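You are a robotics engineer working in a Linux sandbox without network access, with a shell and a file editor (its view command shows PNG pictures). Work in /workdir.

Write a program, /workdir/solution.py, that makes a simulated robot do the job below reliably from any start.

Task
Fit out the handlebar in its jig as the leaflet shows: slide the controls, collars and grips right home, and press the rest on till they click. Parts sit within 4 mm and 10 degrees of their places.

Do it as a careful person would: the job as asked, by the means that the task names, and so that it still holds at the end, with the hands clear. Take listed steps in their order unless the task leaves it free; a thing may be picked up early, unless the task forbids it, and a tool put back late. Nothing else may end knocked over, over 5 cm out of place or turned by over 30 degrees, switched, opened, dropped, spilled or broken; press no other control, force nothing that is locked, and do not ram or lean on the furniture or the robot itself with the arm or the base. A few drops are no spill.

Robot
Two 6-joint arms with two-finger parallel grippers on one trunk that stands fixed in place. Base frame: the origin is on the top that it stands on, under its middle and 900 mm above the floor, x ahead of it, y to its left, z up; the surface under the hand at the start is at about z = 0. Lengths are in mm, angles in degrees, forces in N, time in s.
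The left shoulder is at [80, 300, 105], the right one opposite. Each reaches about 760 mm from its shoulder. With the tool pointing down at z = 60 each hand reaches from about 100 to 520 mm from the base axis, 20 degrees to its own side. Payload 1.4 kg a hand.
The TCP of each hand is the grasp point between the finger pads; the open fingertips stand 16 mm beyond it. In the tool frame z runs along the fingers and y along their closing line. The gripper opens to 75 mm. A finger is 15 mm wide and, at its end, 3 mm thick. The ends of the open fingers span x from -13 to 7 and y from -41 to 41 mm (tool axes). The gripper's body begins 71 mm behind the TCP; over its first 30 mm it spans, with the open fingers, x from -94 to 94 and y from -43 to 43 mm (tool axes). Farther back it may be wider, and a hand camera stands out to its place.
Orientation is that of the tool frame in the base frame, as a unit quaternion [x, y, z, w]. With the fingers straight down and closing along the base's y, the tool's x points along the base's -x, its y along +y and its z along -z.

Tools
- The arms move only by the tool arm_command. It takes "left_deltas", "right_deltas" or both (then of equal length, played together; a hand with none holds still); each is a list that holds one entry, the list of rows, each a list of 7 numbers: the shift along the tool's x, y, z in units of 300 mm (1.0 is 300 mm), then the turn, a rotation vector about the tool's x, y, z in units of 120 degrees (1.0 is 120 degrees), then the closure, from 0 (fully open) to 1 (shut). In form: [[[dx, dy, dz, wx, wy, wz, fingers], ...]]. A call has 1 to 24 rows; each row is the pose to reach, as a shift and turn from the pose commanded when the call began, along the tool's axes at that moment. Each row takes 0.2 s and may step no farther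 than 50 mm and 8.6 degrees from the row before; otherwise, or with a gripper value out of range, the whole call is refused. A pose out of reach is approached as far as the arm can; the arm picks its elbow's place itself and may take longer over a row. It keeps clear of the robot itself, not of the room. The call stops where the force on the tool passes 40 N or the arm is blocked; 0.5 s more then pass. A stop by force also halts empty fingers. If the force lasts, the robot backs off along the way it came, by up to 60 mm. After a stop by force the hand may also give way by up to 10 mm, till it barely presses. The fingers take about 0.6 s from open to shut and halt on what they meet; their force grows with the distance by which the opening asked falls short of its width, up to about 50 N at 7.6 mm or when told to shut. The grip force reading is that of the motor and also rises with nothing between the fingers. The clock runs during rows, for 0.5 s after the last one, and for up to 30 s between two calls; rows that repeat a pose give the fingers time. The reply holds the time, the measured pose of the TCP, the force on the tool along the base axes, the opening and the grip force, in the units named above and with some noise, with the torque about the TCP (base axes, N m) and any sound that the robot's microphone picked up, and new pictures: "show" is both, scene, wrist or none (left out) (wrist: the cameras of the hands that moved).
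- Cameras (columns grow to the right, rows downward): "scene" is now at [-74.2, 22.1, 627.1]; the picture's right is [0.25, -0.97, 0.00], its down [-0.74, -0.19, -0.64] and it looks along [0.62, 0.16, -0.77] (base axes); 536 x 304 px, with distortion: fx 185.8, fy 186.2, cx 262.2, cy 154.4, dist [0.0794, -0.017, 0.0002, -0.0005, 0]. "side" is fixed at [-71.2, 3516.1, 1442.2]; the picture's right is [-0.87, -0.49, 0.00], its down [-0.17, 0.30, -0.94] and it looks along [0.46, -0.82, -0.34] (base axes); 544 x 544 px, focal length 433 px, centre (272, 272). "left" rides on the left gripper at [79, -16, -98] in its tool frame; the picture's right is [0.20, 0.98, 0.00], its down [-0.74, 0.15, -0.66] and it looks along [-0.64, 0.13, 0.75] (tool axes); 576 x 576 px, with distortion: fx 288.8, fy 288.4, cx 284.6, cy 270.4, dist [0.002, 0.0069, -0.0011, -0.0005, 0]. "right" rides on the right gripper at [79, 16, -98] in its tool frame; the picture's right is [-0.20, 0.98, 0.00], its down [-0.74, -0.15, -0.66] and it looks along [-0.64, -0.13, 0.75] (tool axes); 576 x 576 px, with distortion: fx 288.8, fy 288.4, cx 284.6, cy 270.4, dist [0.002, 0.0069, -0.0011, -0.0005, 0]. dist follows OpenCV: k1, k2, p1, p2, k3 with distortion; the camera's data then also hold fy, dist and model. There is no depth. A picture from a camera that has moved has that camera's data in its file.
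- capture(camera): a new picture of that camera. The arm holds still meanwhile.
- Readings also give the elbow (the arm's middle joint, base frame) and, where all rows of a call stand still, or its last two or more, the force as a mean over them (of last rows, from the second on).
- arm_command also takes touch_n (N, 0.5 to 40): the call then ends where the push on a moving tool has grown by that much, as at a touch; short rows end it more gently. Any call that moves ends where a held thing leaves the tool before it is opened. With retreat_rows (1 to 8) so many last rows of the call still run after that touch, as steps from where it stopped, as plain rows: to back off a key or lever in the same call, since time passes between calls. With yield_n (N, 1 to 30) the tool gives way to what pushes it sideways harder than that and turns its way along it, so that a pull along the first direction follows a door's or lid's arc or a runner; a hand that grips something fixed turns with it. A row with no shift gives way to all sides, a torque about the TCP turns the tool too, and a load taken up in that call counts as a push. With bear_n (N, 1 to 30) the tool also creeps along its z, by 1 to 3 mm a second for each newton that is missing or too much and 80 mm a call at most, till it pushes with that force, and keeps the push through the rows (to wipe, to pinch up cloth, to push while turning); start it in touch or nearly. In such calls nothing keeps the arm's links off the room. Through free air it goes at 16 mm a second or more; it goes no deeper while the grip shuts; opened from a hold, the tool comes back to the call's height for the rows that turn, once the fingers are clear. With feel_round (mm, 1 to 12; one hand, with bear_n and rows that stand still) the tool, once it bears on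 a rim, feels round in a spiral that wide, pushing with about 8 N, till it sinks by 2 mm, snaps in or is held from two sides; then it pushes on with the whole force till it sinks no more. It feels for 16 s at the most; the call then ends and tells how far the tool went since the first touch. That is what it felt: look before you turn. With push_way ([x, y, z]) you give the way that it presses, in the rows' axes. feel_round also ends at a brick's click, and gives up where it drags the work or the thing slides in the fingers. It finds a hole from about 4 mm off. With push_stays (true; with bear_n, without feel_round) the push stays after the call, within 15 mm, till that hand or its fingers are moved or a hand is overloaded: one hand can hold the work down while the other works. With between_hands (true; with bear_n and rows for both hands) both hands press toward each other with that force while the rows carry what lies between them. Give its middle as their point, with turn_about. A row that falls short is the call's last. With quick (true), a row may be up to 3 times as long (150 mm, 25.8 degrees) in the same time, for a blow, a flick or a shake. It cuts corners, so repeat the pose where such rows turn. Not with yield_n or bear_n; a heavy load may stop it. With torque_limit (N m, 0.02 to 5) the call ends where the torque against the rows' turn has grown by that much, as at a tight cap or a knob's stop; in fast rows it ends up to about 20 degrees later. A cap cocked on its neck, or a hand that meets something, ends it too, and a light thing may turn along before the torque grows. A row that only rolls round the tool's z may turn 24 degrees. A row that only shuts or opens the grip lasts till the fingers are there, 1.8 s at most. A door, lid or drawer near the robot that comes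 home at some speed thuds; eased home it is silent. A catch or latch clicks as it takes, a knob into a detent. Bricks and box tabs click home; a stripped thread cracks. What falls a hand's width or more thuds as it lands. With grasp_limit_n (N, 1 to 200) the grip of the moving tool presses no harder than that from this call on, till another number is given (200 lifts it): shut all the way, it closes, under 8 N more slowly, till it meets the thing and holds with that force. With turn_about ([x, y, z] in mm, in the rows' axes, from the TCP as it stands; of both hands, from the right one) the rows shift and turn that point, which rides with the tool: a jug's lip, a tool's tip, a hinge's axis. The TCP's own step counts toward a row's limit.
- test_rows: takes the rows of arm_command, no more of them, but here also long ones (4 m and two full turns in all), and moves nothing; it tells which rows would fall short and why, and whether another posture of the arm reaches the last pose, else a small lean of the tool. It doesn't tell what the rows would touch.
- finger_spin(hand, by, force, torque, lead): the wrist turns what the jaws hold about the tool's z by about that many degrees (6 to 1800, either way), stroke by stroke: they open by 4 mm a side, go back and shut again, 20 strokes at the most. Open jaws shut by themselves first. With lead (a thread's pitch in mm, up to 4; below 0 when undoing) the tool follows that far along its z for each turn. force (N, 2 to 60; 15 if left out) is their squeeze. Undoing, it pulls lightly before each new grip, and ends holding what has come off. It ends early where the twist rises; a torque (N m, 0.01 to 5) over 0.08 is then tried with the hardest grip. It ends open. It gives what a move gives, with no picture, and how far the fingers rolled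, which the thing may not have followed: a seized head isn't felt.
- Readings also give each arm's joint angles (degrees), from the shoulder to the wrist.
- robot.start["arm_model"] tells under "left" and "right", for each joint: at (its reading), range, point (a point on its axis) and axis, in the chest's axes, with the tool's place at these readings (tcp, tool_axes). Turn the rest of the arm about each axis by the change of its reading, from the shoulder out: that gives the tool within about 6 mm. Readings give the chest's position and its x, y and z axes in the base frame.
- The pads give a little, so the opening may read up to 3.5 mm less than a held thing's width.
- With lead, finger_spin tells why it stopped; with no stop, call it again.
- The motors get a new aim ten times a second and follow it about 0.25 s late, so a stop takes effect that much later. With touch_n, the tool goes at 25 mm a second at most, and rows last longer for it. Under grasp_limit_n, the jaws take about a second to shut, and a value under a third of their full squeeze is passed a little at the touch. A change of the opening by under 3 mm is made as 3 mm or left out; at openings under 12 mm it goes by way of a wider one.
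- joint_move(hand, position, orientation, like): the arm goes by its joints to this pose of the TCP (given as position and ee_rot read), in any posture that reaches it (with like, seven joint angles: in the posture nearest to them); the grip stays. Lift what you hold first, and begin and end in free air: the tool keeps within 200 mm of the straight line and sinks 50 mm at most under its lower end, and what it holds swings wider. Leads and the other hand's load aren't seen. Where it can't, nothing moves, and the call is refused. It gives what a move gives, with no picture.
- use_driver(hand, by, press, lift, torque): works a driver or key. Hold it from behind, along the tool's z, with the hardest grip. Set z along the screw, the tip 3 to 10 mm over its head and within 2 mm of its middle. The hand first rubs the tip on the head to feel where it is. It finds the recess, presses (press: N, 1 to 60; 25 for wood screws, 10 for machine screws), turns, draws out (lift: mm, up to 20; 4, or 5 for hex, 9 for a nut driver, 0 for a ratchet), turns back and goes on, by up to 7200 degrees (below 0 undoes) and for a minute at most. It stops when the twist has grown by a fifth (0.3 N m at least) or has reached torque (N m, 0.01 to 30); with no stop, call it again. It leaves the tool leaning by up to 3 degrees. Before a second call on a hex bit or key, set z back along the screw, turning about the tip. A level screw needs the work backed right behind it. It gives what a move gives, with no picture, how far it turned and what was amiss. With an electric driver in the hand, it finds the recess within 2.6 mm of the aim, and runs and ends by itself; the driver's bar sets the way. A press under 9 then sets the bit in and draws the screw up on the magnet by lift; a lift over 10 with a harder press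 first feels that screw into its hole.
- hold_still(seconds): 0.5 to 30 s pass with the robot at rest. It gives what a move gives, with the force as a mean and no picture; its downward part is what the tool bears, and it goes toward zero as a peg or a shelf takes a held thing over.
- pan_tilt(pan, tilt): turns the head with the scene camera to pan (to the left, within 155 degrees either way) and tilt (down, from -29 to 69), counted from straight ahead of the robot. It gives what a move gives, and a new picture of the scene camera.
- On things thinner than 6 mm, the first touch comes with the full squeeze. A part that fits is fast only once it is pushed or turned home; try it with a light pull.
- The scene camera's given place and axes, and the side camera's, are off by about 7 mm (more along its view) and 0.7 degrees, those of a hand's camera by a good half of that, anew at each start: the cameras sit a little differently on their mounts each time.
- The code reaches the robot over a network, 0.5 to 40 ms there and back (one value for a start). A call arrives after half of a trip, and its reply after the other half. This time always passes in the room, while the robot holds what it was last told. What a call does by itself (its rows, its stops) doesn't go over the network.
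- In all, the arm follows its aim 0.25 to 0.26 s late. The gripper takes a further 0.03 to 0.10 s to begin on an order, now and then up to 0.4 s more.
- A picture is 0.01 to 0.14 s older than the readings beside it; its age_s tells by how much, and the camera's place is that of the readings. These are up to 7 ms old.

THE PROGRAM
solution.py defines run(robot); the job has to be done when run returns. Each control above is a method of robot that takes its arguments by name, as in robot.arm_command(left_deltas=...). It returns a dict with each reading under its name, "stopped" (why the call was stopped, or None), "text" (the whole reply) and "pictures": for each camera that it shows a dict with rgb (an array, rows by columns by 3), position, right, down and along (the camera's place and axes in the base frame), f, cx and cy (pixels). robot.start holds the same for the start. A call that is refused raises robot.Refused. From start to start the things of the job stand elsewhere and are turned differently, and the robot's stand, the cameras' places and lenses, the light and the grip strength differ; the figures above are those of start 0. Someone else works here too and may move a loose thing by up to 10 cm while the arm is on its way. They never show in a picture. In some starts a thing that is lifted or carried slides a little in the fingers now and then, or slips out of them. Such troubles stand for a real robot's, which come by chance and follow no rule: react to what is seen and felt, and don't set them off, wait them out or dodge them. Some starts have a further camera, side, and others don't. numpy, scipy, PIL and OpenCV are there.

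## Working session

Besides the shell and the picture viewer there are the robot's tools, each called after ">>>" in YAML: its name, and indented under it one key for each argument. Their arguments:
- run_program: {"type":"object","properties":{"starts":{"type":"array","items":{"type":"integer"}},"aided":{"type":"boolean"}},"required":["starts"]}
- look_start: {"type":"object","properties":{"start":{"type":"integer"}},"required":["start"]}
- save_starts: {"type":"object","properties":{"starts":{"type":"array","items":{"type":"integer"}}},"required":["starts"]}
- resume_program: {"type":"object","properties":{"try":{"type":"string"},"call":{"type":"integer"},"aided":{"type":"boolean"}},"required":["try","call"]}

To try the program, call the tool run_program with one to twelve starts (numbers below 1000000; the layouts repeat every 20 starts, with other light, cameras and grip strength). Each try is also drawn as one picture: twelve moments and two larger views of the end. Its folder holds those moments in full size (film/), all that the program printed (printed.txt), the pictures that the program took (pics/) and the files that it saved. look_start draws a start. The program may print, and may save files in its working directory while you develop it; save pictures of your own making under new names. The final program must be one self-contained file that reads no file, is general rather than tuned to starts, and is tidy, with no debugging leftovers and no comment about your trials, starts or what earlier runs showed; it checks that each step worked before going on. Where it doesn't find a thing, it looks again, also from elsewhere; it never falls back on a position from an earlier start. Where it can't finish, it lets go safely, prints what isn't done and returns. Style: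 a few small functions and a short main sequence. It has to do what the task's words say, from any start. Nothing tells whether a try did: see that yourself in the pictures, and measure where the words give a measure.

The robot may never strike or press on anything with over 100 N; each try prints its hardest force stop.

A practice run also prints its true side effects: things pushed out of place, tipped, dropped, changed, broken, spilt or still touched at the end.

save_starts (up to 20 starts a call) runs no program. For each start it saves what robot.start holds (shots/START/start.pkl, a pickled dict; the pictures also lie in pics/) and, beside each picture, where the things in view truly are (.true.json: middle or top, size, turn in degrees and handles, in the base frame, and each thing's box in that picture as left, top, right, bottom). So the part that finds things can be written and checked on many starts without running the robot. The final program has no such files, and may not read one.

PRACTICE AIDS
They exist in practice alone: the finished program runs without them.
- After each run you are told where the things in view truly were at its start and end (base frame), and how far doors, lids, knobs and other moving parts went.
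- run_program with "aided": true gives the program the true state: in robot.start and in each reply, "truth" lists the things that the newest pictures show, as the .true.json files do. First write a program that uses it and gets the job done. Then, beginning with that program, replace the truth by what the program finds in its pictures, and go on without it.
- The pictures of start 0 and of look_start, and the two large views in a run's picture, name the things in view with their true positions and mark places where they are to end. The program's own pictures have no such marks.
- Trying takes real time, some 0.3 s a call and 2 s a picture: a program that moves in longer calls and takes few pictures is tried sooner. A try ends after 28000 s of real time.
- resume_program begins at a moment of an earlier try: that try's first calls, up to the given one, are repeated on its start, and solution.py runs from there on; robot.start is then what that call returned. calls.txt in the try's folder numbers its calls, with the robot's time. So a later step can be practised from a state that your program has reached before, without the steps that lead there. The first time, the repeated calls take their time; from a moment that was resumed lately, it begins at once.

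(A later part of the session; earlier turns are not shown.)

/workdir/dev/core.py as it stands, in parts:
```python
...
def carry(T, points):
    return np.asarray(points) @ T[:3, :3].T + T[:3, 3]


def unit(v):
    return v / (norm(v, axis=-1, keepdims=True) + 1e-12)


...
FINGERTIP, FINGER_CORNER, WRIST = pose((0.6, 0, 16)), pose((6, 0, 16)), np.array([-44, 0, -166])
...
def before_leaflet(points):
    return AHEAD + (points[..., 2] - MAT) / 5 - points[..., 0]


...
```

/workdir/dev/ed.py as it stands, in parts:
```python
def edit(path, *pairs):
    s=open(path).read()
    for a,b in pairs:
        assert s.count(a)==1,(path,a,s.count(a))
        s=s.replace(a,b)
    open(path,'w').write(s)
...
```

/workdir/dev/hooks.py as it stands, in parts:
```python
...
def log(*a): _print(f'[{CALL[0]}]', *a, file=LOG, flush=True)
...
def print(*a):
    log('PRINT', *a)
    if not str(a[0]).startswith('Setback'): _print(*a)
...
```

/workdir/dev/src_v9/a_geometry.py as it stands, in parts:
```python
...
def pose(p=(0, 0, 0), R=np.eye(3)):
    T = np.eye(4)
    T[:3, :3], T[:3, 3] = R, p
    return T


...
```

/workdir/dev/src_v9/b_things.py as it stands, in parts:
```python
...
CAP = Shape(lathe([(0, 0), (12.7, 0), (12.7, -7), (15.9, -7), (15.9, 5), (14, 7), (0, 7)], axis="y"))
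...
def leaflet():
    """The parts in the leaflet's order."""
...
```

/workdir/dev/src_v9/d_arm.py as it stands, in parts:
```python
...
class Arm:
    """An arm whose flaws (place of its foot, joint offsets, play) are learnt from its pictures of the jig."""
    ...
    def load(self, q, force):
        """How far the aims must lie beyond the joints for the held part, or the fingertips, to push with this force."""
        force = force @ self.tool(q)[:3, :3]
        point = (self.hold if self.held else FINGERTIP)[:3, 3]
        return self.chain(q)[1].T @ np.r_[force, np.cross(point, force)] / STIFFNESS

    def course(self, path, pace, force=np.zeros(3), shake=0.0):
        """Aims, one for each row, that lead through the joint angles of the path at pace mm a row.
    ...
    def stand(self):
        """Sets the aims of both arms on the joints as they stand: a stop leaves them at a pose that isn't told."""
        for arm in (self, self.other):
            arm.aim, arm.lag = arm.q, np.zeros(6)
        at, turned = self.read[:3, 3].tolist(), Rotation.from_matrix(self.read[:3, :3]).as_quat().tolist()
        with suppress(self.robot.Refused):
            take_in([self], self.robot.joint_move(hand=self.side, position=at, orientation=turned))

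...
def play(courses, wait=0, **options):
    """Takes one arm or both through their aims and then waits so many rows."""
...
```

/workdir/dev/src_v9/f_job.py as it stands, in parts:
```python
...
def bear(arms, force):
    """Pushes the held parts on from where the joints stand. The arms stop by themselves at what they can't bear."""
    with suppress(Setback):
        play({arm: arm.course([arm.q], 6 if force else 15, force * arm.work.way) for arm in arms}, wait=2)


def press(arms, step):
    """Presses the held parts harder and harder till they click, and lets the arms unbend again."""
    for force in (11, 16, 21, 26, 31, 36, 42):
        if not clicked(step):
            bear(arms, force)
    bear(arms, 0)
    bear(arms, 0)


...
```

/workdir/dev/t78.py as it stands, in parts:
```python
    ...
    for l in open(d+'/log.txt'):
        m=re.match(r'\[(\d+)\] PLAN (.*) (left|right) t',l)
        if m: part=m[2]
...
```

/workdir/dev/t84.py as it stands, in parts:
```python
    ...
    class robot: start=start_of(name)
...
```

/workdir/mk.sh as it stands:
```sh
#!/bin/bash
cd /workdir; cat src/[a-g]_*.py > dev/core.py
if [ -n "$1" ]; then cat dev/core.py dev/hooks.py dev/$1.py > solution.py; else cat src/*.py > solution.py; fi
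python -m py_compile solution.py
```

```bash
cd /workdir && cat dev/hooks.py dev/full.py dev/lg.sh dev/t81.py dev/t94.py; cat src/c_picture.py; ls runs | tail -30
```

```text
# ================= dev hooks
import pickle, time, traceback
np.set_printoptions(precision=1, suppress=True, linewidth=220)
LOG = open('log.txt', 'w'); REC = []; FITS = []; CALL = [0]; LAST = {'r': {}}; ARMS = {}; TRUTH = {}
_print = print
def log(*a): _print(f'[{CALL[0]}]', *a, file=LOG, flush=True)
SHAPES = {id(v): k for k, v in list(globals().items()) if isinstance(v, Shape)}; SHAPES.update({id(v): k for k, v in FINGERS.items()})
class Spy:
    def __init__(s, robot): s.robot, s.start, s.Refused = robot, robot.start, robot.Refused
    def __getattr__(s, name):
        def call(**kw):
            CALL[0] += 1
            t = time.time(); r = getattr(s.robot, name)(**kw); LAST['r'] = r; r['wall'] = (t, time.time())
            r['aims'] = {k: (a.aim.copy(), a.sag.copy()) for k, a in ARMS.items()}
            REC.append((name, kw, {k: ({c: {a: b for a, b in p.items() if a != 'rgb'} for c, p in v.items()} if k == 'pictures' else v) for k, v in r.items()}))
            extra = [l for l in r['text'].split('\n') if l.strip() and not l.startswith(('time', 'left_', 'right_', 'chest', 'head pan', 'left joints', 'right joints', 'stops so far'))]
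            if extra or name != 'arm_command': log('TEXT', name[:5], ' | '.join(extra)[:130], 'F', r['left_force'], r['right_force'])
            if CALL[0] % 100 == 0: dump()
            return r
        return call
_init = Arm.__init__
def init(s, robot, side, parts): _init(s, robot, side, parts); ARMS[side] = s
Arm.__init__ = init
_fit = Picture.fit
def fit_(s, group, guess, spread, others):
    out = _fit(s, group, guess, spread, others); nm = lambda g: [(SHAPES.get(id(a), 'GRIP'), T) for a, T in g]
    if not LAST.get('finding'): FITS.append(dict(call=CALL[0], group=nm(group), guess=guess, spread=spread, others=nm(others), out=out))
    return out
Picture.fit = fit_
def v6(T):
    v = between(np.eye(4), T); return np.r_[v[:3], np.degrees(v[3:])]
def truth(part):
    key = part.name.split()[-1]
    c = [t for t in LAST['r'].get('truth') or [] if key in t['name'] and (key not in ('grip', 'display') or t['name'].split()[-1] == key)]
    c.sort(key=lambda t: norm(np.array(t['centre']) - [250, 70, 94] - part.pose[:3, 3]))
    if not c: return ''
    sk = carry(part.pose, part.shape.skin); mid = (sk.min(0) + sk.max(0)) / 2
    return f"true-est {np.array(c[0]['centre']) - [250, 70, 94] - mid} yaw {c[0]['yaw']} tilt {c[0]['tilt']}"
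def tell(arm, part, tag):
    qs = ' '.join(('j' if f['group'][0][0] == 'JIG' else '') + '%d' % (100 * f['out'][2]) for f in FITS[-5:] if f['call'] == CALL[0])
    rel = np.r_[part.pose[:3, 3] - part.home[:3, 3], v6(pose(R=part.pose[:3, :3] @ part.home[:3, :3].T))[3:]]
    log(f"{tag} {part.name} q {qs} rel", rel, 'tcp', carry(inv(part.pose), arm.tool()[:3, 3]), 'f', arm.force, 'op', arm.opening, truth(part))
def wrap(name, after=None, before=None):
    f = globals()[name]
    def g(*a, **k):
        if before: before(*a, **k)
        try: out = f(*a, **k)
        except Setback as e: log('SETBACK in', name, e); raise
        if after: after(out, *a, **k)
        return out
    globals()[name] = g
wrap('see_held', lambda out, arm, *a: tell(arm, arm.held, 'held'))
wrap('see_part', lambda out, arm, part, *a: tell(arm, part, 'seen' if out else 'UNSEEN'))
def found(out, part, *a):
    LAST['finding'] = False
    if not out: return log('MISSING', part.name)
    e = min((part.pose[:2, 3] - np.subtract(v, (250, 70)) for k, v in KNOWN.items() if k == part.name or 'signal' in k and 'signal' in part.name), key=norm)
    log('found', part.name, e, round((heading(part.pose) - heading(part.home) + 180) % 360 - 180))
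wrap('find', found, lambda *a: LAST.update(finding=True))
def planned(out, arm, part, parts):
    if not LAST.pop('reach', 0) or not out[0]: return
    hold, w = part.choices()[out[1]]
    log('PLAN', part.name, arm.side, 't', LAST['r'].get('time'), 'lean', round(np.degrees(np.arccos(-hold[2, 2]))), 'yaw', [round(np.degrees(np.arctan2(-T[0, 1], T[1, 1]))) for T in (part.pose @ hold, out[2] @ hold)], w, 'merit %.2f' % out[0], '' if out[2] is part.home else 'RELAY %s -> %s tip %s'%(part.pose[:2,3],out[2][:2,3],(hold@FINGERTIP)[:2,3]))
wrap('plan_hold', planned); wrap('reach_for', None, lambda *a: LAST.update(reach=1))
def tried(c, part, view):
    miss, ray = part.pose[:3, 3] - part.before_home(1.3)[:3, 3], unit(part.pose[:3, 3] - view.camera[:3, 3]); side = unit(np.cross(ray, UP))
    if not part.on_bar: log('TRY', part.name, '|', 0, int(c), part.tries, part.heard, '%.1f %.1f %.1f' % (miss @ ray, miss @ side, miss @ np.cross(side, ray)), '| [0. 0.]', truth(part), 'z', part.pose[2, 3].round(1))
wrap('has_caught', tried)
for _n in ('pick', 'thread', 'slide', 'press', 'let_go', 'insert', 'recover', 'survey', 'park', 'inspect', 'put_away', 'back_up', 'straighten', 'lay_down', 'drag'):
    if _n in globals(): wrap(_n, None, None if _n == 'park' else lambda *a, _n=_n: log('>>', _n))
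def print(*a):
    log('PRINT', *a)
    if not str(a[0]).startswith('Setback'): _print(*a)
def dump():
    pickle.dump(dict(rec=REC, fits=FITS), open('rec.pkl', 'wb'))
KNOWN = {'light switch': (386, 102), 'bell': (378, 212), 'throttle': (320, -200), 'brake lever': (290, 292), 'right collar': (240, -204), 'left collar': (240, 308), 'right grip': (382, -254),
         'left grip': (382, 358), 'right end cap': (240, -252), 'left end cap': (240, 356), 'display': (378, 158), 'cover': (308, -276), 'key': (360, -174), 'lamp': (379, 267), 'right signal': (336, -142), 'left signal': (388, -142)}
main = globals().get('run')
def run(robot):
    t0 = time.process_time()
    try: experiment(Spy(robot))
    except Exception: log(traceback.format_exc()); _print(traceback.format_exc()[-200:])
    log('END cpu', time.process_time() - t0, 'time', LAST['r'].get('time')); dump()
def which(robot): return int(round(robot.start['left_position'][2] * 10 + robot.start['right_position'][2] * 10))
def experiment(robot): main(robot)
#!/bin/bash
# lg.sh run lo hi [step]
awk -v lo=$2 -v hi=$3 '{n=$1; gsub(/[][]/,"",n); if (n+0>=lo && n+0<=hi) print}' /workdir/runs/$1/log.txt | grep -v -E "survey|TEXT stops so far: [0-9]+$" | sed 's/light switch/switch/; s/brake lever/brake/; s/right /R/; s/left /L/; s/  */ /g; s/\[ /[/g; s/true-est/d/; s/\.0 tilt/ t/; s/yaw //' | cut -c1-${W:-190}
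import sys,pickle,numpy as np
np.set_printoptions(precision=1,suppress=True,linewidth=200)
run,side,lo,hi=sys.argv[1],sys.argv[2],int(sys.argv[3]),int(sys.argv[4])
rec=pickle.load(open(f'/workdir/runs/{run}/rec.pkl','rb'))['rec']
exec(open('/workdir/dev/core.py').read())
class R: start=pickle.load(open('/workdir/shots/0/start.pkl','rb'))
arm=Arm(R,side,[])
for i in range(lo,hi+1):
    n,k,r=rec[i-1]; rows=k.get(side+'_deltas',[[]])[0]
    if not rows or k.get('show'): continue
    a0,sag=r['aims'][side]; q=np.array(r[side+'_joint angles'])[JOINTS]
    # last aim from the rows
    goal=arm.chain(a0)[0]@twist(np.array(rows[-1][:6])*np.repeat([300,np.radians(120)],3)); a=np.radians(q)
    for _ in range(30):
        T,J=arm.chain(a); a=a+np.linalg.solve(J,between(T,goal))*0.7
    print(i,len(rows),'q',q,'aim-q',np.degrees(a)-q,'sag',np.degrees(sag),'p',np.array(r[side+'_position']).round(),'F',r[side+'_force'],(r['stopped'] or '')[:20], 'reach' in r['text'] or '')
# what the aims were when "blocked" came, and the largest that passed
import sys,pickle,glob,re,numpy as np
np.set_printoptions(precision=0,suppress=True,linewidth=200)
exec(open('/workdir/dev/core.py').read())
class R: start=pickle.load(open('/workdir/shots/0/start.pkl','rb'))
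arms={s:Arm(R,s,[]) for s in('left','right')}; passed=[]
for d in sorted(sum([glob.glob(f'/workdir/runs/{a}_start*') for a in sys.argv[1:]],[])):
    rec=pickle.load(open(d+'/rec.pkl','rb'))['rec']; shown=0
    for i,(n,k,r) in enumerate(rec):
        if n!='arm_command' or k.get('show'): continue
        st=re.search(r'row (\d+) \((\w+) hand\): (.*?);',r['text'])
        for side,arm in arms.items():
            rows=k.get(side+'_deltas',[[]])[0]
            if not rows: continue
            blocked=st and st[2]==side and 'blocked' in st[3]
            if not blocked and (r['stopped'] or norm(r[side+'_force'])<23): continue
            a0,_=r['aims'][side]; q=np.radians(rec[i-1][2][side+'_joint angles'] if blocked else r[side+'_joint angles'])[JOINTS]
            goal=arm.chain(a0)[0]@twist(np.array(rows[int(st[1])-1 if blocked else -1][:6])*np.repeat([300,np.radians(120)],3)); a=q.copy()
            for _ in range(40):
                T,J=arm.chain(a); a=a+np.linalg.solve(J,between(T,goal))*0.5
            e=between(arm.chain(q)[0],goal); line=f'{d[-3:]} {i+1} {side[0]} dq {np.degrees(a-q)} pos {norm(e[:3]):.0f} rot {np.degrees(norm(e[3:])):.0f}'
            if blocked and shown<2: shown+=1; print('BLK',line,f'row {st[1]}/{len(rows)}')
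            if not blocked: passed.append((side,abs(r[side+'_force'][1])>15,norm(e[:3]),line+' F %s'%np.array(r[side+'_force'])))
for side in arms:
    for lat in (0,1):
        for p in sorted([p for p in passed if p[:2]==(side,lat)],key=lambda p:-p[2])[:4]: print('ok ',p[3])


# ---------------------------------------------------------------- pictures

class Picture:
    """An undistorted picture of a hand camera. Poses and points are in the camera's axes."""

    def __init__(self, shot):
        self.f = np.array([shot["f"], shot.get("fy", shot["f"])])
        self.centre = np.array([shot["cx"], shot["cy"]]) - 0.5
        self.size = shot["rgb"].shape[1::-1]
        K = np.array([[self.f[0], 0, self.centre[0]], [0, self.f[1], self.centre[1]], [0, 0, 1]])
        maps = cv2.initUndistortRectifyMap(K, np.array(shot.get("dist", np.zeros(5))), None, K, self.size, cv2.CV_32FC1)
        self.rgb = cv2.remap(shot["rgb"], *maps, cv2.INTER_CUBIC, borderMode=cv2.BORDER_REPLICATE)
        tone = cv2.GaussianBlur(np.sqrt(self.rgb.astype(np.float32) + 10), (0, 0), 0.7)
        self.gx, self.gy = cv2.Scharr(tone, -1, 1, 0) / 32, cv2.Scharr(tone, -1, 0, 1) / 32
        xx, yy, xy = (self.gx ** 2).sum(2), (self.gy ** 2).sum(2), (self.gx * self.gy).sum(2)
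        grain = np.dstack([xx - yy, 2 * xy]) / (xx + yy + 0.1)[..., None]
        self.grain = {blur: cv2.GaussianBlur(grain, (0, 0), blur) for blur in (4, 2, 1)}

    def project(self, points):
        return points[..., :2] / np.maximum(points[..., 2:], 1e-3) * self.f + self.centre

    def likeness(self, colour, width):
        """How like the colour each pixel is, in patches up to this width. The brightest grey is taken for white."""
        rgb, colour = cv2.GaussianBlur(self.rgb.astype(np.float32), (0, 0), 1) + 8, np.float32(colour)
        rgb /= rgb[rgb.min(2) >= np.percentile(rgb.min(2), 85)].mean(0)
        value = rgb.max(2)
        tint = ((rgb / value[..., None] - colour / colour.max()) ** 2).sum(2)
        like = np.exp(-tint / 0.07 - np.log(value / colour.max()) ** 2 / 0.3)
        return cv2.morphologyEx(like, cv2.MORPH_TOPHAT, np.ones((width, width)))

    def uncovered(self, blockers):
        """1 for each pixel that shows none of the blockers, else 0."""
        mask = np.ones(self.size[::-1], np.float32)
        for shape, T in blockers:
            quads = carry(T, shape.quads[shape.facing(inv(T)[:3, 3])])
            for quad in np.int32(self.project(quads[(quads[..., 2] > 5).all(1)]).round()):
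                cv2.fillConvexPoly(mask, quad, 0)
        return mask

    def visible(self, group, T, others):
        """Outline points of a group of (shape, pose) at T that are in plain view, with the edges' normals."""
        placed, found = [(shape, T @ at) for shape, at in group], []
        for shape, at in placed:
            points, ways = shape.outline(inv(at)[:3, 3], 3.5 / self.f[0])
            found.append(np.c_[carry(at, points), ways @ at[:3, :3].T])
        found = np.concatenate(found)
        pixels = self.project(found[:, :3])
        found = found[(found[:, 2] > 30) & ((pixels > 5) & (pixels < np.subtract(self.size, 6))).all(1)]
        points, ways = np.hsplit(found[~hidden(found[:, :3], placed + others)], 2)
        along = unit(ways[:, :2] * points[:, 2:] - points[:, :2] * ways[:, 2:])
        return carry(inv(T), points), np.c_[-along[:, 1], along[:, 0]]

    def slopes(self, points, normals, T):
        """How many pixels each point moves along its normal as T shifts and turns."""
        seen = carry(T, points)
        slope = normals * self.f / seen[:, 2:]
        slope = np.c_[slope, -(slope * seen[:, :2]).sum(1) / seen[:, 2]] @ T[:3, :3]
        return np.c_[slope, np.cross(points, slope)]

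    def search(self, points, normals, T, spread):
        """The pose within the spread round T at which most points fall on edges of their own direction."""
        keep, root = slice(None, None, 1 + len(points) // 200), np.linalg.cholesky(spread)
        points, (a, b), J = points[keep], normals[keep].T, self.slopes(points, normals, T)[keep] @ root
        moves = np.concatenate([np.tile(np.eye(3)[:, None], (1, len(points), 1)), np.cross(np.eye(3)[:, None], points)])
        moves, best = root.T @ (moves @ T[:3, :3].T).reshape(6, -1), np.zeros((1, 6))
        for blur, jitter, share in ((4, 30, 1.1), (4, 4, 0.5), (2, 2, 0.5), (2, 1, 0.5), (1, 0.7, 0.5), (1, 0.4, 0.5)):
            steps = np.linalg.cholesky(inv(np.eye(6) / share ** 2 + J.T @ J / len(J) / jitter ** 2))
            tries = np.r_[best, best[RANDOM.integers(len(best), size=1000)] + RANDOM.normal(size=(1000, 6)) @ steps.T]
            pixels = self.project(np.float32(carry(T, points) + (tries @ moves).reshape(len(tries), -1, 3)))
            grain = cv2.remap(self.grain[blur], np.float32(pixels), None, cv2.INTER_LINEAR)
            score = (grain[..., 0] * (a * a - b * b) + grain[..., 1] * 2 * a * b).mean(1) - 0.003 * (tries ** 2).sum(1)
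            best = tries[np.argsort(-score)[:60]]
        return T @ twist(root @ best[0])

    def nearest_edges(self, pixels, normals, reach):
        """How far along each normal the likeliest edge lies, and its strength."""
        steps = np.arange(-np.ceil(reach) - 1, np.ceil(reach) + 1.5)
        places = (pixels[:, None] + steps[:, None] * normals[:, None]).astype(np.float32)
        gx, gy = (cv2.remap(g, places, None, cv2.INTER_LINEAR) for g in (self.gx, self.gy))
        a, b = normals.T[..., None, None]
        strength = np.maximum(norm(gx * a + gy * b, axis=2) - norm(gx * b - gy * a, axis=2), 0)
        before, here, after = strength[:, :-2], strength[:, 1:-1], strength[:, 2:]
        offset = steps[1:-1] + np.clip((before - after) / np.minimum(2 * (before - 2 * here + after), -1e-9), -1, 1)
        merit = ((here >= before) & (here > after)) * np.sqrt(here) * np.exp(-(offset / reach) ** 2)
        best = np.arange(len(pixels)), merit.argmax(1)
        return offset[best], here[best] * (merit[best] > 0)

    def fit(self, group, guess, spread, others):
        """Pose of a rigid group, its covariance, and the share of its outline that the picture bears out."""
        T, prior = guess, inv(spread)
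        for stage, reach in enumerate((None, 4, 3, 2, 2, 1.5, 1.5)):
            if stage in (0, 1, 4):
                shown = self.visible(group, T, others)
                if len(shown[0]) >= 12:
                    points, normals = shown
                elif stage == 0:
                    return guess, spread, 0.0
            if reach is None:
                T = self.search(points, normals, T, spread)
                continue
            pixels = self.project(carry(T, points))
            offset, strength = self.nearest_edges(pixels, normals, reach)
            for _ in range(3):
                miss = offset + ((pixels - self.project(carry(T, points))) * normals).sum(1)
                J = self.slopes(points, normals, T)
                weight = np.minimum(strength / 0.3, 1) / (1 + (3 * miss / reach) ** 2) / 2
                information = prior + J.T @ (J * weight[:, None])
                T = T @ twist(np.linalg.solve(information, J.T @ (weight * miss) + prior @ between(T, guess)))
        return T, inv(information), np.mean((abs(miss) < 1) & (strength > 0.1))
022_start81
022_start82
022_start83
023_start84
023_start85
023_start86
023_start87
023_start88
023_start89
023_start90
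023_start91
023_start92
023_start93
023_start94
023_start95
024_start85
024_start90
024_start92
025_start100
025_start101
025_start102
025_start103
025_start104
025_start105
025_start106
025_start107
025_start108
025_start109
025_start110
025_start111
```

```bash
cd /workdir && export OMP_NUM_THREADS=1 OPENBLAS_NUM_THREADS=1 && python dev/t94.py 025 023 | cut -c1-200 | head -50; grep -n ">> press" runs/025_start100/log.txt | head -3
```

```text
BLK t84 347 r dq [  4.  -0.  -4. -24. -21.   0.] pos 145 rot 36 row 7/7
BLK t88 464 r dq [ 1. 11.  8.  7. -7.  0.] pos 128 rot 28 row 4/5
BLK t88 511 r dq [ 1. 11.  8.  6. -7.  0.] pos 124 rot 26 row 4/5
BLK t91 362 l dq [  4.  -0.  -1.  -5. -33.  -0.] pos 115 rot 34 row 5/7
BLK t93 327 l dq [  4.  -0.  -1.  -5. -33.  -0.] pos 113 rot 34 row 5/7
BLK 100 426 l dq [  4.  -0.  -2. -11. -32.  -0.] pos 121 rot 35 row 5/7
BLK 100 429 l dq [  5.  -0.  -2. -11. -36.   0.] pos 134 rot 39 row 23/24
BLK 102 431 l dq [  5.  -0.  -1.  -5. -33.   0.] pos 115 rot 34 row 4/7
BLK 104 429 l dq [  4.  -0.  -1.  -4. -33.  -0.] pos 114 rot 34 row 5/7
BLK 109 460 r dq [  4.  -0.  -4. -23. -22.  -0.] pos 143 rot 36 row 7/7
BLK 109 463 l dq [  4.  -0.  -1.  -5. -33.   0.] pos 114 rot 34 row 21/24
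ok  t87 565 l dq [-1.  7.  6. 10.  5. -1.] pos 99 rot 24 F [ 2.  1. 27.]
ok  108 668 l dq [-0.  7.  6. 10.  6. -0.] pos 98 rot 24 F [ 1.  0. 26.]
ok  110 480 l dq [-0.  7.  7.  8.  5. -0.] pos 92 rot 22 F [-2.  1. 32.]
ok  109 739 l dq [ 0.  6.  6.  9.  6. -0.] pos 90 rot 22 F [-0.  0. 28.]
ok  100 425 l dq [  4.  -0.  -1.  -9. -27.   0.] pos 101 rot 29 F [-2. 24.  1.]
ok  105 417 l dq [  3.  -0.  -1.  -6. -27.   0.] pos 97 rot 29 F [-1. 24. -2.]
ok  102 430 l dq [  4.  -0.  -1.  -4. -27.   0.] pos 96 rot 28 F [ 1. 26.  0.]
ok  111 404 l dq [  4.  -0.  -1.  -4. -27.   0.] pos 96 rot 28 F [-1. 24. -1.]
ok  t89 535 r dq [-1.  9.  8. 13. -3. -0.] pos 139 rot 29 F [ 3.  0. 28.]
ok  t85 532 r dq [-1.  9.  7. 12. -2. -0.] pos 131 rot 28 F [ 0. -2. 28.]
ok  t84 525 r dq [-0.  8.  6. 10.  3.  0.] pos 113 rot 24 F [ 2.  0. 26.]
ok  t95 505 r dq [-1.  8.  7.  8.  3. -0.] pos 111 rot 24 F [-1.  1. 28.]
ok  t93 326 r dq [  3.  -0.  -4. -26. -20.  -0.] pos 144 rot 36 F [ -1. -25.  -0.]
ok  t87 332 r dq [  3.  -0.  -3. -25. -20.  -0.] pos 143 rot 36 F [ -1. -25.  -0.]
ok  104 428 r dq [  3.  -0.  -4. -24. -20.  -0.] pos 142 rot 36 F [ -1. -26.  -2.]
ok  t89 344 r dq [  3.  -0.  -3. -23. -21.   0.] pos 138 rot 35 F [  2. -26.  -3.]
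252:[421] >> press
286:[467] >> press
320:[514] >> press
```

```bash
cd /workdir && export OMP_NUM_THREADS=1 OPENBLAS_NUM_THREADS=1 && python dev/t81.py 025_start100 left 421 432 | cut -c1-200; python dev/t81.py 025_start100 right 421 432 | cut -c1-200; sed -n 420,428p runs/025_start100/calls.txt | cut -c1-200; python - <<'E'
import pickle
rec=pickle.load(open('/workdir/runs/025_start100/rec.pkl','rb'))['rec']
print(rec[425][2]['text'])
E
```

```text
422 10 q [  9.2 -19.4 123.6  72.7  81.1 -77.5] aim-q [  1.4  -0.1  -0.5  -3.7 -10.9   0.1] sag [ 0.1 -0.1 -0.2 -0.1 -0.   0.1] p [249. 287. 107.] F [-0.4, 9.9, 0.1]  
423 7 q [  9.3 -19.4 123.6  72.6  80.8 -77.5] aim-q [  2.2  -0.1  -0.9  -5.3 -16.2   0.1] sag [ 0.1 -0.1 -0.2 -0.1 -0.   0.1] p [249. 285. 107.] F [-1.9, 15.7, -0.3]  
424 7 q [  9.4 -19.4 123.6  72.5  80.6 -77.4] aim-q [  2.8  -0.1  -1.1  -7.  -21.5  -0.1] sag [ 0.1 -0.1 -0.2 -0.1 -0.   0.1] p [249. 284. 107.] F [-2.5, 20.9, 0.2]  
425 7 q [  9.4 -19.4 123.5  72.4  80.3 -77.5] aim-q [  3.6  -0.1  -1.2  -8.7 -26.5   0.1] sag [ 0.1 -0.1 -0.2 -0.1 -0.   0.1] p [249. 283. 107.] F [-1.8, 24.0, 0.6]  
426 7 q [  9.2 -19.5 123.6  72.6  81.2 -77.5] aim-q [  4.5  -0.   -1.6 -10.7 -32.9  -0. ] sag [ 0.1 -0.1 -0.2 -0.1 -0.   0.1] p [249. 287. 107.] F [0.1, 2.1, -0.8] stopped in row 5 (le 
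429 24 q [  9.3 -19.5 123.6  72.5  81.1 -77.5] aim-q [  4.8  -0.1  -1.7 -11.8 -36.7   0. ] sag [ 0.1 -0.1 -0.2 -0.1 -0.   0.1] p [250. 286. 107.] F [-0.2, 1.5, -1.3] stopped in row 23 (l 
432 24 q [  9.3 -19.5 123.6  72.4  81.1 -77.5] aim-q [  4.9  -0.1  -1.7 -12.2 -38.1  -0. ] sag [ 0.1 -0.1 -0.2 -0.1 -0.   0.1] p [250. 286. 107.] F [0.0, 2.3, -1.2] stopped in row 23 (l 
422 10 q [ 34.5  -7.1 115.3  65.6  74.1 -54.2] aim-q [ 1.3  0.1 -1.4 -9.4 -8.8 -0.2] sag [-0.1  0.  -0.3 -0.1 -0.1 -0.1] p [ 251. -155.  102.] F [-0.2, -9.6, -0.3]  
423 7 q [ 34.6  -7.1 115.2  65.7  73.6 -54.1] aim-q [  2.    0.   -1.9 -13.7 -13.2  -0.3] sag [-0.1  0.  -0.3 -0.1 -0.1 -0.1] p [ 250. -154.  103.] F [0.4, -15.3, 0.1]  
424 7 q [ 34.6  -7.1 115.1  65.7  73.2 -54.1] aim-q [  2.8   0.   -2.4 -17.8 -17.5  -0.2] sag [-0.1  0.  -0.3 -0.1 -0.1 -0.1] p [ 249. -152.  103.] F [-0.8, -19.6, -0.2]  
425 7 q [ 34.7  -7.1 115.1  65.8  72.9 -54. ] aim-q [  3.3   0.   -3.  -22.1 -21.8  -0.3] sag [-0.1  0.  -0.3 -0.1 -0.1 -0.1] p [ 248. -151.  104.] F [-1.5, -25.0, -0.7]  
426 7 q [ 34.4  -7.1 115.3  65.7  74.3 -54.3] aim-q [  4.4   0.   -3.8 -26.2 -27.7   0. ] sag [-0.1  0.  -0.3 -0.1 -0.1 -0.1] p [ 251. -156.  102.] F [1.2, -1.8, -0.3] stopped in row 5 (le 
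429 24 q [ 34.4  -7.1 115.3  65.8  74.6 -54.3] aim-q [  3.7  -0.   -3.1 -23.6 -23.7  -0.2] sag [-0.1  0.  -0.3 -0.1 -0.1 -0.1] p [ 251. -157.  102.] F [0.2, -1.8, 0.0] stopped in row 23 (l 
432 24 q [ 34.4  -7.1 115.3  65.8  74.5 -54.3] aim-q [  3.7  -0.   -3.1 -24.2 -24.4  -0.2] sag [-0.1  0.  -0.3 -0.1 -0.1 -0.1] p [ 251. -157.  102.] F [0.1, -1.5, -1.3] stopped in row 23 (l 
420 891.1 s arm_command
421 892.0 s arm_command
422 894.8 s arm_command
423 896.7 s arm_command
424 898.6 s arm_command
425 900.6 s arm_command
426 902.0 s arm_command
427 902.8 s joint_move
428 903.5 s joint_move
time: 902.0
left_position: [249.0, 286.6, 107.0]
left_ee_rot: [0.686, 0.723, -0.048, 0.067]
left_force: [0.1, 2.1, -0.8]
left_moment: [0.04, 0.0, -0.03]
left_opening: 30.7
left_gripper_force: 50.2
left_joint angles: [9.2, -19.5, 0.0, 123.6, 72.6, 81.2, -77.5]
left_elbow: [-7.1, 311.1, 354.2]
right_position: [251.3, -155.7, 102.3]
right_ee_rot: [-0.697, 0.702, 0.125, 0.076]
right_force: [1.2, -1.8, -0.3]
right_moment: [0.02, -0.03, 0.01]
right_opening: 30.7
right_gripper_force: 49.7
right_joint angles: [34.4, -7.1, 0.0, 115.3, 65.7, 74.3, -54.3]
right_elbow: [49.9, -307.1, 367.0]
left joints allow a turn about the tool's z of: [30.0, -220.0]
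right joints allow a turn about the tool's z of: [190.0, -60.0]
chest position: [-0.1, 0.0, 105.0]
chest axes: [[1.0, 0.0, 0.0], [0.0, 1.0, 0.0], [0.0, 0.0, 1.0]]
head pan, tilt: [2.2, 56.0]
heard: snap
stops so far: 1
stopped in row 5 (left hand): the arm was blocked; the commanded pose is now the measured one
```

```bash
cd /workdir && export OMP_NUM_THREADS=1 OPENBLAS_NUM_THREADS=1 && cat dev/ed.py && python - <<'E'
exec(open('/workdir/dev/ed.py').read())
edit('/workdir/src/f_job.py',
('''    """Pushes the held parts on from where the joints stand. The arms stop by themselves at what they can't bear."""
    with suppress(Setback):
        play({arm: arm.course([arm.q], 6 if force else 15, force * arm.work.way) for arm in arms}, wait=2)
''','''    """Pushes the held parts on, in step with each other. The arms bear over 26 N only briefly, and then stop."""
    courses = {arm: arm.course([arm.q], 6 if 0 < force < 30 else 20, force * arm.work.way) for arm in arms}
    count = max(map(len, courses.values()))
    with suppress(Setback):
        play({arm: np.linspace(arm.aim, course[-1], count + 1)[1:] for arm, course in courses.items()}, wait=2)
'''),
('(11, 16, 21, 26, 31, 36, 42)','(11, 16, 21, 26, 31, 35, 39)'))
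import pickle,numpy as np
rec=pickle.load(open('/workdir/runs/025_start100/rec.pkl','rb'))['rec']
st=pickle.load(open('/workdir/shots/0/start.pkl','rb'))
open('/workdir/dev/rs.py','w').write(f'''
MODEL={st["arm_model"]!r}
AIMS={ {k:(list(map(float,a)),list(map(float,s))) for k,(a,s) in rec[425][2]["aims"].items()}!r}
def experiment(robot):
    robot.start['arm_model']=MODEL
    Arm.find_mount=lambda s,shot:np.eye(4)
    robot.start['pictures']=dict(left=0,right=0)
    parts=leaflet(); arms=[Arm(robot,s,parts) for s in ('right','left')]; arms[0].other,arms[1].other=arms[::-1]
    caps=[p for p in parts if p.shape is CAP]
    for arm,cap in zip(arms,caps):
        arm.aim,arm.sag=map(np.array,AIMS[arm.side]); arm.asked=0; arm.work=arm.held=cap; arm.hold=pose((0,0,13))
    for f in (31,35,39):
        bear(arms,f); r=LAST['r']; print(f,[c.heard for c in caps],r['left_force'],r['right_force'],r['stopped'],len(REC[-1][1].get('left_deltas',[[]])[0]))
    for n,k,r in REC: print(n,len(k.get('left_deltas',[[]])[0]),r.get('heard'),r['stopped'],r['left_force'],r['right_force'])
    bear(arms,0); bear(arms,0)
''')
E
./mk.sh rs && grep -c array dev/rs.py
```

```text
def edit(path, *pairs):
    s=open(path).read()
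    for a,b in pairs:
        assert s.count(a)==1,(path,a,s.count(a))
        s=s.replace(a,b)
    open(path,'w').write(s)
def swap(path, first, last, text):
    s=open(path).read(); a=s.index(first); b=s.index(last,a+1) if last else len(s)
    open(path,'w').write(s[:a]+text+s[b:])
1
```

```bash
cd /workdir && sed -i 's/^MODEL=/array=np.array\nMODEL=/' dev/rs.py && ./mk.sh rs && head -c 300 dev/rs.py
```

```text
array=np.array
MODEL={'left': {'at': [0.72, 4.2, 0.01, 100.38, 75.95, 89.32, 1.04], 'range': [[-148.0, 173.0], [-88.0, 118.0], [0.0, 0.0], [2.0, 175.0], [-88.0, 88.0], [2.0, 178.0], [-118.0, 118.0]], 'point': [[60.0, 300.0, -40.9], [80.0, 299.7, 0.0], [80.0, 299.7, 0.0], [99.3, 299.5, 263.3], [351.
```

>>> resume_program:
  try: "025_start100"
  call: 425
  aided: true

```text
start 100: the program ran to its end; ended at 914 s after 11 calls; force stops 0; side effects: handlebar end l is still touched; handlebar end r is still touched; picture: runs/026_start100/film.png
truly, at the start (base frame, mm): brass bell middle [374.0, 212.0, 42.0], turned -90.0 degrees; hand brake lever middle [309.0, 340.0, 33.0], turned -90.0 degrees; light switch middle [381.0, 102.0, 35.0], turned -90.0 degrees; thumb throttle middle [310.0, -200.0, 33.0], turned -90.0 degrees; grip collar middle [240.0, 308.0, 28.0], turned 162.0 degrees; ribbed grip middle [382.0, 358.0, 28.0], turned 180.0 degrees; grip collar middle [240.0, -204.0, 28.0], turned -5.0 degrees; ribbed grip middle [382.0, -254.0, 28.0], turned -180.0 degrees; bar end cap middle [240.0, 356.0, 28.0], turned 174.0 degrees; bar end cap middle [240.0, -252.0, 28.0], turned 174.0 degrees; speed display middle [378.0, 158.0, 19.0], turned -90.0 degrees; display cover middle [308.0, -276.0, 21.0], turned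 -90.0 degrees; power key middle [360.0, -174.0, 20.0], turned -90.0 degrees; front lamp middle [379.0, 267.0, 32.0], turned -90.0 degrees; turn signal middle [336.0, -142.0, 24.0], turned -90.0 degrees; turn signal middle [388.0, -142.0, 24.0], turned -90.0 degrees
truly, at the end (base frame, mm): brass bell middle [246.0, 135.0, 98.0], turned -90.0 degrees; hand brake lever middle [268.0, 201.0, 87.0], turned -90.0 degrees; light switch middle [245.0, 5.0, 90.0], turned -90.0 degrees; thumb throttle middle [240.0, -13.0, 89.0], turned -90.0 degrees; grip collar middle [250.0, 167.0, 93.0], turned 0.0 degrees; ribbed grip middle [250.0, 222.0, 93.0], turned -179.0 degrees; grip collar middle [250.0, -27.0, 93.0], turned 0.0 degrees; ribbed grip middle [250.0, -82.0, 93.0], turned 0.0 degrees; bar end cap middle [251.0, 280.0, 94.0], turned -175.0 degrees; bar end cap middle [250.0, -139.0, 94.0], turned -173.0 degrees; speed display middle [389.0, 165.0, 19.0], turned -91.0 degrees; display cover middle [308.0, -276.0, 21.0], turned -90.0 degrees; power key middle [284.0, -156.0, 20.0], turned -45.0 degrees; front lamp middle [379.0, 267.0, 32.0], turned -90.0 degrees; turn signal middle [336.0, -142.0, 24.0], turned -90.0 degrees; turn signal middle [388.0, -142.0, 24.0], turned -90.0 degrees
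31 [0.5, 0.5] [0.1, 0.3, 0.9] [-0.7, 0.2, -0.9] None 0
35 [1.0, 1.0] [-0.4, 0.3, -0.3] [-0.5, -0.2, 0.6] None 0
39 [1.0, 1.0] [-0.2, 0.3, 0.1] [0.0, -0.7, -0.3] None 0
arm_command 4 snap stopped in row 4 (left hand): the arm was blocked; the commanded pose is now the measured one [0.8, 1.9, -0.7] [0.6, -3.0, -1.8]
joint_move 0 None None [-0.1, 1.7, -0.4] [0.5, 0.2, 0.6]
joint_move 0 None None [0.1, 0.3, 0.9] [-0.7, 0.2, -0.9]
arm_command 11 snap stopped in row 11 (left hand): the arm was blocked; the commanded pose is now the measured one [1.3, 2.3, -1.0] [0.8, -0.7, -1.7]
joint_move 0 None None [0.5, 2.8, -0.3] [-0.1, -0.7, -0.2]
joint_move 0 None None [-0.4, 0.3, -0.3] [-0.5, -0.2, 0.6]
arm_command 12 None stopped in row 11 (left hand): the arm was blocked; the commanded pose is now the measured one [0.1, 1.7, -0.8] [0.8, -2.1, -1.7]
joint_move 0 None None [0.0, 1.6, -0.6] [-0.2, 0.8, 0.2]
joint_move 0 None None [-0.2, 0.3, 0.1] [0.0, -0.7, -0.3]
```

```bash
cd /workdir && for r in 022 023 025; do echo $r; grep -h "PRINT Setback" runs/${r}_start*/log.txt | sed 's/.*Setback: //' | sort | uniq -c | sort -rn | head -14; done; grep -B8 "does not get to the display" runs/025_start101/log.txt | cut -c1-200 | head -30
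```

```text
022
     12 the hand met something on its way.
      7 there is no room to take the left end cap.
      5 the key is not where it was.
      4 the key has been moved.
      3 the brake lever is not where it was.
      2 the hand does not get to the left signal.
      1 the right end cap is not home.
      1 the key is not home.
      1 the key does not go on.
      1 the key does not click.
      1 the hand was stopped.
      1 the hand does not get to the right end cap.
      1 the hand does not get to the light switch.
      1 the hand does not get to the left grip.
023
      7 the hand met something on its way.
      3 the hand does not get to the display.
      2 the hand does not get to the light switch.
      2 the display is not where it was.
      1 there is no room to take the lamp.
      1 there is no room to take the brake lever.
      1 the key is not home.
      1 the key does not click.
      1 the hand was stopped.
      1 the hand does not get to the left signal.
025
     36 the key is not where it was.
     14 there is no clear way for the hand.
     13 the right end cap is not home.
     11 the hand met something on its way.
      9 the hand does not get to the display.
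      2 the hand was stopped.
      2 the display has been moved.
      1 the hand does not get to the light switch.
      1 a move was refused (row 1 steps farther than a row can; nothing moved).
```

```bash
cd /workdir && grep -l "does not get to the display" runs/02[35]_start*/log.txt; for r in 025_start102 025_start105 023_start90; do grep -B7 "SETBACK in pick the hand does not get to the display" runs/$r/log.txt | cut -c1-190 | head -9; done
```

```text
runs/023_start86/log.txt
runs/025_start100/log.txt
runs/025_start103/log.txt
runs/025_start105/log.txt
runs/025_start106/log.txt
runs/025_start109/log.txt
runs/025_start111/log.txt
[129] PLAN display left t 296.8 lean 0 yaw [90, 45] 49.6 merit 0.19 RELAY [125.9  88.2] -> [79. 75.] tip [0. 0.]
[131] seen display q j65 87 rel [123.8  88.6 -93.    0.3   0.1   0.8] tcp [ 5.2  5.3 61.7] f [-0.4 -0.5  1.1] op 61.3 true-est [-1.9 -0.6 -0.9] yaw -90.0 tilt 0
[133] TEXT arm_c the left forearm leant on something, up to 6 N F [-0.9, 0.0, 3.8] [0.5, 1.2, -1.5]
[134] seen display q 75 rel [122.8  87.6 -93.3   0.1   0.3   0.8] tcp [ 5.9  1.9 30.7] f [-0.8  0.4  4.7] op 61.3 true-est [-0.8  0.4 -0.6] yaw -90.0 tilt 0
[136] seen display q 75 rel [122.7  87.4 -93.2   0.1   0.3   0.8] tcp [ 5.9  1.8 30.7] f [-0.5  2.8  5.9] op 61.3 true-est [-0.7  0.6 -0.7] yaw -90.0 tilt 0
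[138] seen display q 72 rel [122.9  87.4 -93.2   0.2   0.3   0.7] tcp [ 5.8  1.8 30.8] f [0.7 1.6 2.3] op 61.3 true-est [-1.   0.6 -0.7] yaw -90.0 tilt 0
[138] SETBACK in reach_for the hand does not get to the display
[138] SETBACK in pick the hand does not get to the display
```

```bash
cd /workdir && export OMP_NUM_THREADS=1 OPENBLAS_NUM_THREADS=1 && cat > dev/t96.py <<'E'
# "leant on" messages, with the plan in force
import sys,glob,re,pickle,collections
for run in sys.argv[1:]:
  for d in sorted(glob.glob(f'/workdir/runs/{run}_start*')):
    rec=pickle.load(open(d+'/rec.pkl','rb'))['rec']; plans=[(0,'survey')]
    for l in open(d+'/log.txt'):
        m=re.match(r'\[(\d+)\] (PLAN|>>) (.*)',l)
        if m and m[2]=='PLAN': plans.append((int(m[1]),re.sub(r' t [\d.]+','',m[3])[:62].strip()))
        elif m and m[3].strip() in('survey','straighten'): plans.append((int(m[1]),m[3].strip()))
    out=collections.OrderedDict()
    for i,(n,k,r) in enumerate(rec):
        for m in re.finditer(r'the (\w+ [\w ]+?) (leant on|struck|met|touched|hit|ran into|bumped) ([^\n]*)',r['text']):
            p=[p for p in plans if p[0]<=i][-1]; out.setdefault((p,m[1]),[]).append((i+1,m[3][-8:],[round(x) for x in r[m[1].split()[0]+'_position']] if m[1].split()[0] in('left','right') else ''))
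    for (p,w),v in out.items(): print(d[-12:].replace('_start',' '),p[1],'|',w,v[0],len(v))
E
python dev/t96.py 022 023 025 | cut -c1-200
```

```text
/023 89 display left lean 25 yaw [-90, -90] 49.6 merit 1.21 | left forearm (361, 'p to 5 N', [379, 159, 40]) 1
/023 94 display left lean 25 yaw [-90, -90] 49.6 merit 1.21 | left forearm (336, 'p to 5 N', [381, 159, 42]) 1
025 104 display left lean 0 yaw [90, 45] 49.6 merit 0.13 RELAY [126.1 | left forearm (140, 'p to 5 N', [377, 159, 36]) 1
025 105 display left lean 0 yaw [90, 45] 49.6 merit 0.19 RELAY [125.9 | left forearm (133, 'p to 6 N', [386, 159, 43]) 1
025 105 display left lean 0 yaw [91, 45] 49.400000000000006 merit 0.07 | left forearm (145, 'p to 5 N', [378, 157, 36]) 1
025 106 display left lean 0 yaw [90, 0] 49.6 merit 0.23 RELAY [125.9 | left forearm (152, 'p to 5 N', [384, 151, 46]) 1
025 107 display left lean 0 yaw [90, 0] 49.400000000000006 merit 0.17 | left forearm (136, 'p to 5 N', [385, 172, 39]) 1
025 108 display left lean 0 yaw [89, 45] 49.6 merit 0.06 RELAY [126.7 | left forearm (135, 'p to 6 N', [377, 157, 36]) 1
025 108 display left lean 0 yaw [45, 89] 49.6 merit 0.18 RELAY [ 69.4 | left forearm (205, 'p to 5 N', [377, 162, 50]) 1
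025 109 display left lean 0 yaw [90, 90] 49.6 merit 0.18 RELAY [125.7 | left forearm (130, 'p to 4 N', [384, 154, 45]) 1
```

```bash
cd /workdir && export OMP_NUM_THREADS=1 OPENBLAS_NUM_THREADS=1 && cat > dev/t97.py <<'E'
import sys,glob,re,pickle,numpy as np
np.set_printoptions(precision=0,suppress=True,linewidth=200)
exec(open('/workdir/dev/core.py').read())
class R: start=pickle.load(open('/workdir/shots/0/start.pkl','rb'))
arms={s:Arm(R,s,[]) for s in('left','right')}
for a in arms.values(): a.base=pose((-250,-70,-94))
rows=[]
for run in sys.argv[1:]:
  for d in sorted(glob.glob(f'/workdir/runs/{run}_start*')):
    rec=pickle.load(open(d+'/rec.pkl','rb'))['rec']; last={}
    plans=[(0,'survey')]
    for l in open(d+'/log.txt'):
        m=re.match(r'\[(\d+)\] PLAN (.*)',l)
        if m: plans.append((int(m[1]),re.sub(r' t [\d.]+','',m[2])[:38].strip()))
    best={}
    for i,(n,k,r) in enumerate(rec):
        for s,a in arms.items():
            T=a.base@pose(r[s+'_position'],Rotation.from_quat(r[s+'_ee_rot']).as_matrix())
            away=(carry(T,WRIST)-carry(a.base,a.foot[:3,3]))*(1,1,0); motor=carry(T,WRIST)+54*unit(away-away@T[:3,2]*T[:3,2])
            g=before_leaflet(motor)-33; hit=f'the {s} forearm leant' in r['text']
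            if (g<12 and -300<motor[1]<230) or hit:
                p=[p for p in plans if p[0]<=i][-1]; key=(p,s)
                if key not in best or hit or (g<best[key][0] and not best[key][1]): best[key]=(g,hit,motor,i+1)
    for (p,s),(g,hit,m,i) in best.items(): rows.append((g,f'{d[-12:]} {i} {p[1]} gap {g:.0f} motor {m} {"HIT" if hit else ""}'))
for g,l in sorted(rows): print(l.replace('_start',' '))
E
python dev/t97.py 022 023 025 | cut -c1-150 | awk 'NR<=45 || /HIT/'
```

```text
/023 93 445 lamp left lean 20 yaw [-91, -90] 32 me gap -9 motor [193. 216. 115.] 
/022 73 514 lamp left lean 10 yaw [-90, -90] 32 me gap -8 motor [193. 180. 116.] 
025 100 35 light switch right lean 30 yaw [89, 90 gap -8 motor [195.   6. 130.] 
/023 84 367 display left lean 25 yaw [-90, -90] 49 gap -8 motor [193. 106. 119.] 
/022 72 459 lamp left lean 10 yaw [-90, -90] 32 me gap -7 motor [192. 184. 117.] 
/022 76 435 lamp left lean 10 yaw [-89, -90] 32 me gap -7 motor [192. 187. 118.] 
/022 73 397 display left lean 25 yaw [-90, -90] 49 gap -7 motor [191. 111. 114.] 
/023 92 346 display left lean 25 yaw [-90, -90] 49 gap -7 motor [191. 112. 114.] 
/023 92 457 lamp left lean 10 yaw [-89, -90] 32 me gap -7 motor [192. 183. 116.] 
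/023 95 350 display left lean 25 yaw [-89, -90] 49 gap -7 motor [191. 107. 113.] 
/023 84 469 lamp left lean 20 yaw [-91, -90] 32 me gap -6 motor [191. 212. 118.] 
/022 72 324 display left lean 25 yaw [-89, -90] 49 gap -6 motor [190. 110. 113.] 
/023 95 451 lamp left lean 10 yaw [-91, -90] 32 me gap -6 motor [191. 179. 117.] 
/023 93 350 display left lean 25 yaw [-90, -90] 49 gap -6 motor [190. 110. 112.] 
025 104 140 display left lean 0 yaw [90, 45] 49.6 gap -6 motor [188. 116. 105.] HIT
/022 76 336 display left lean 25 yaw [-90, -90] 49 gap -6 motor [189. 112. 111.] 
/022 75 377 display left lean 25 yaw [-90, -90] 49 gap -5 motor [190. 107. 114.] 
025 108 135 display left lean 0 yaw [89, 45] 49.6 gap -5 motor [188. 113. 105.] HIT
025 102 137 display left lean 0 yaw [90, 90] 49.6 gap -5 motor [189. 114. 114.] 
/022 75 473 lamp left lean 15 yaw [-89, -90] 32 me gap -4 motor [189. 197. 119.] 
025 108 205 display left lean 0 yaw [45, 89] 49.6 gap -4 motor [189. 119. 120.] HIT
/022 80 31 light switch right lean 25 yaw [89, 90 gap -4 motor [192.  26. 133.] 
025 102 603 lamp left lean 10 yaw [-89, -90] 32 me gap -3 motor [189. 178. 120.] 
/022 82 501 lamp left lean 10 yaw [-89, -90] 32 me gap -3 motor [189. 179. 121.] 
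025 101 34 light switch right lean 30 yaw [91, 90 gap -3 motor [191.   3. 132.] 
025 108 574 lamp left lean 10 yaw [-91, -90] 32 me gap -3 motor [188. 177. 118.] 
/023 88 372 display left lean 25 yaw [-88, -90] 49 gap -3 motor [187. 108. 114.] 
/023 88 339 display left lean 25 yaw [-89, -90] 49 gap -2 motor [187. 107. 115.] 
/022 82 334 display left lean 25 yaw [-90, -90] 49 gap -2 motor [187. 107. 116.] 
025 108 434 display left lean 25 yaw [-91, -90] 49 gap -2 motor [186. 109. 114.] 
/022 79 450 lamp left lean 10 yaw [-92, -90] 32 me gap -2 motor [188. 174. 122.] 
/023 88 544 lamp left lean 10 yaw [-91, -90] 32 me gap -2 motor [187. 179. 119.] 
/022 76 66 bell left lean 15 yaw [-91, -90] 37.2 gap -2 motor [192. 139. 148.] 
025 104 219 display left lean 0 yaw [45, 90] 49.6 gap -1 motor [184. 116. 104.] 
/022 81 30 light switch right lean 25 yaw [89, 90 gap -1 motor [189.  22. 132.] 
/022 73 86 bell left lean 15 yaw [-89, -90] 37.2 gap -1 motor [192. 138. 145.] 
025 102 220 display left lean 0 yaw [89, 90] 49.40 gap -1 motor [183. 130. 104.] 
/022 79 348 display left lean 25 yaw [-91, -90] 49 gap -0 motor [185. 108. 118.] 
/023 93 61 bell left lean 15 yaw [-89, -90] 37.2 gap -0 motor [191. 137. 147.] 
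025 102 454 display left lean 25 yaw [-90, -90] 49 gap -0 motor [184. 106. 114.] 
025 107 136 display left lean 0 yaw [90, 0] 49.400 gap 0 motor [184. 135. 111.] HIT
025 105 133 display left lean 0 yaw [90, 45] 49.6 gap 0 motor [184. 122. 114.] HIT
/023 95 489 right signal right lean 25 yaw [120, 7 gap 0 motor [ 186. -231.  123.] 
/023 92 65 bell left lean 15 yaw [-86, -90] 37.2 gap 0 motor [191. 141. 148.] 
/023 95 63 bell left lean 15 yaw [-88, -90] 37.2 gap 1 motor [190. 134. 148.] 
025 109 130 display left lean 0 yaw [90, 90] 49.6 gap 1 motor [183. 117. 117.] HIT
/023 94 336 display left lean 25 yaw [-90, -90] 49 gap 1 motor [184. 109. 122.] HIT
025 105 145 display left lean 0 yaw [91, 45] 49.40 gap 3 motor [180. 117. 107.] HIT
/023 89 361 display left lean 25 yaw [-90, -90] 49 gap 6 motor [180. 111. 121.] HIT
025 106 152 display left lean 0 yaw [90, 0] 49.6 m gap 6 motor [179. 114. 119.] HIT
```

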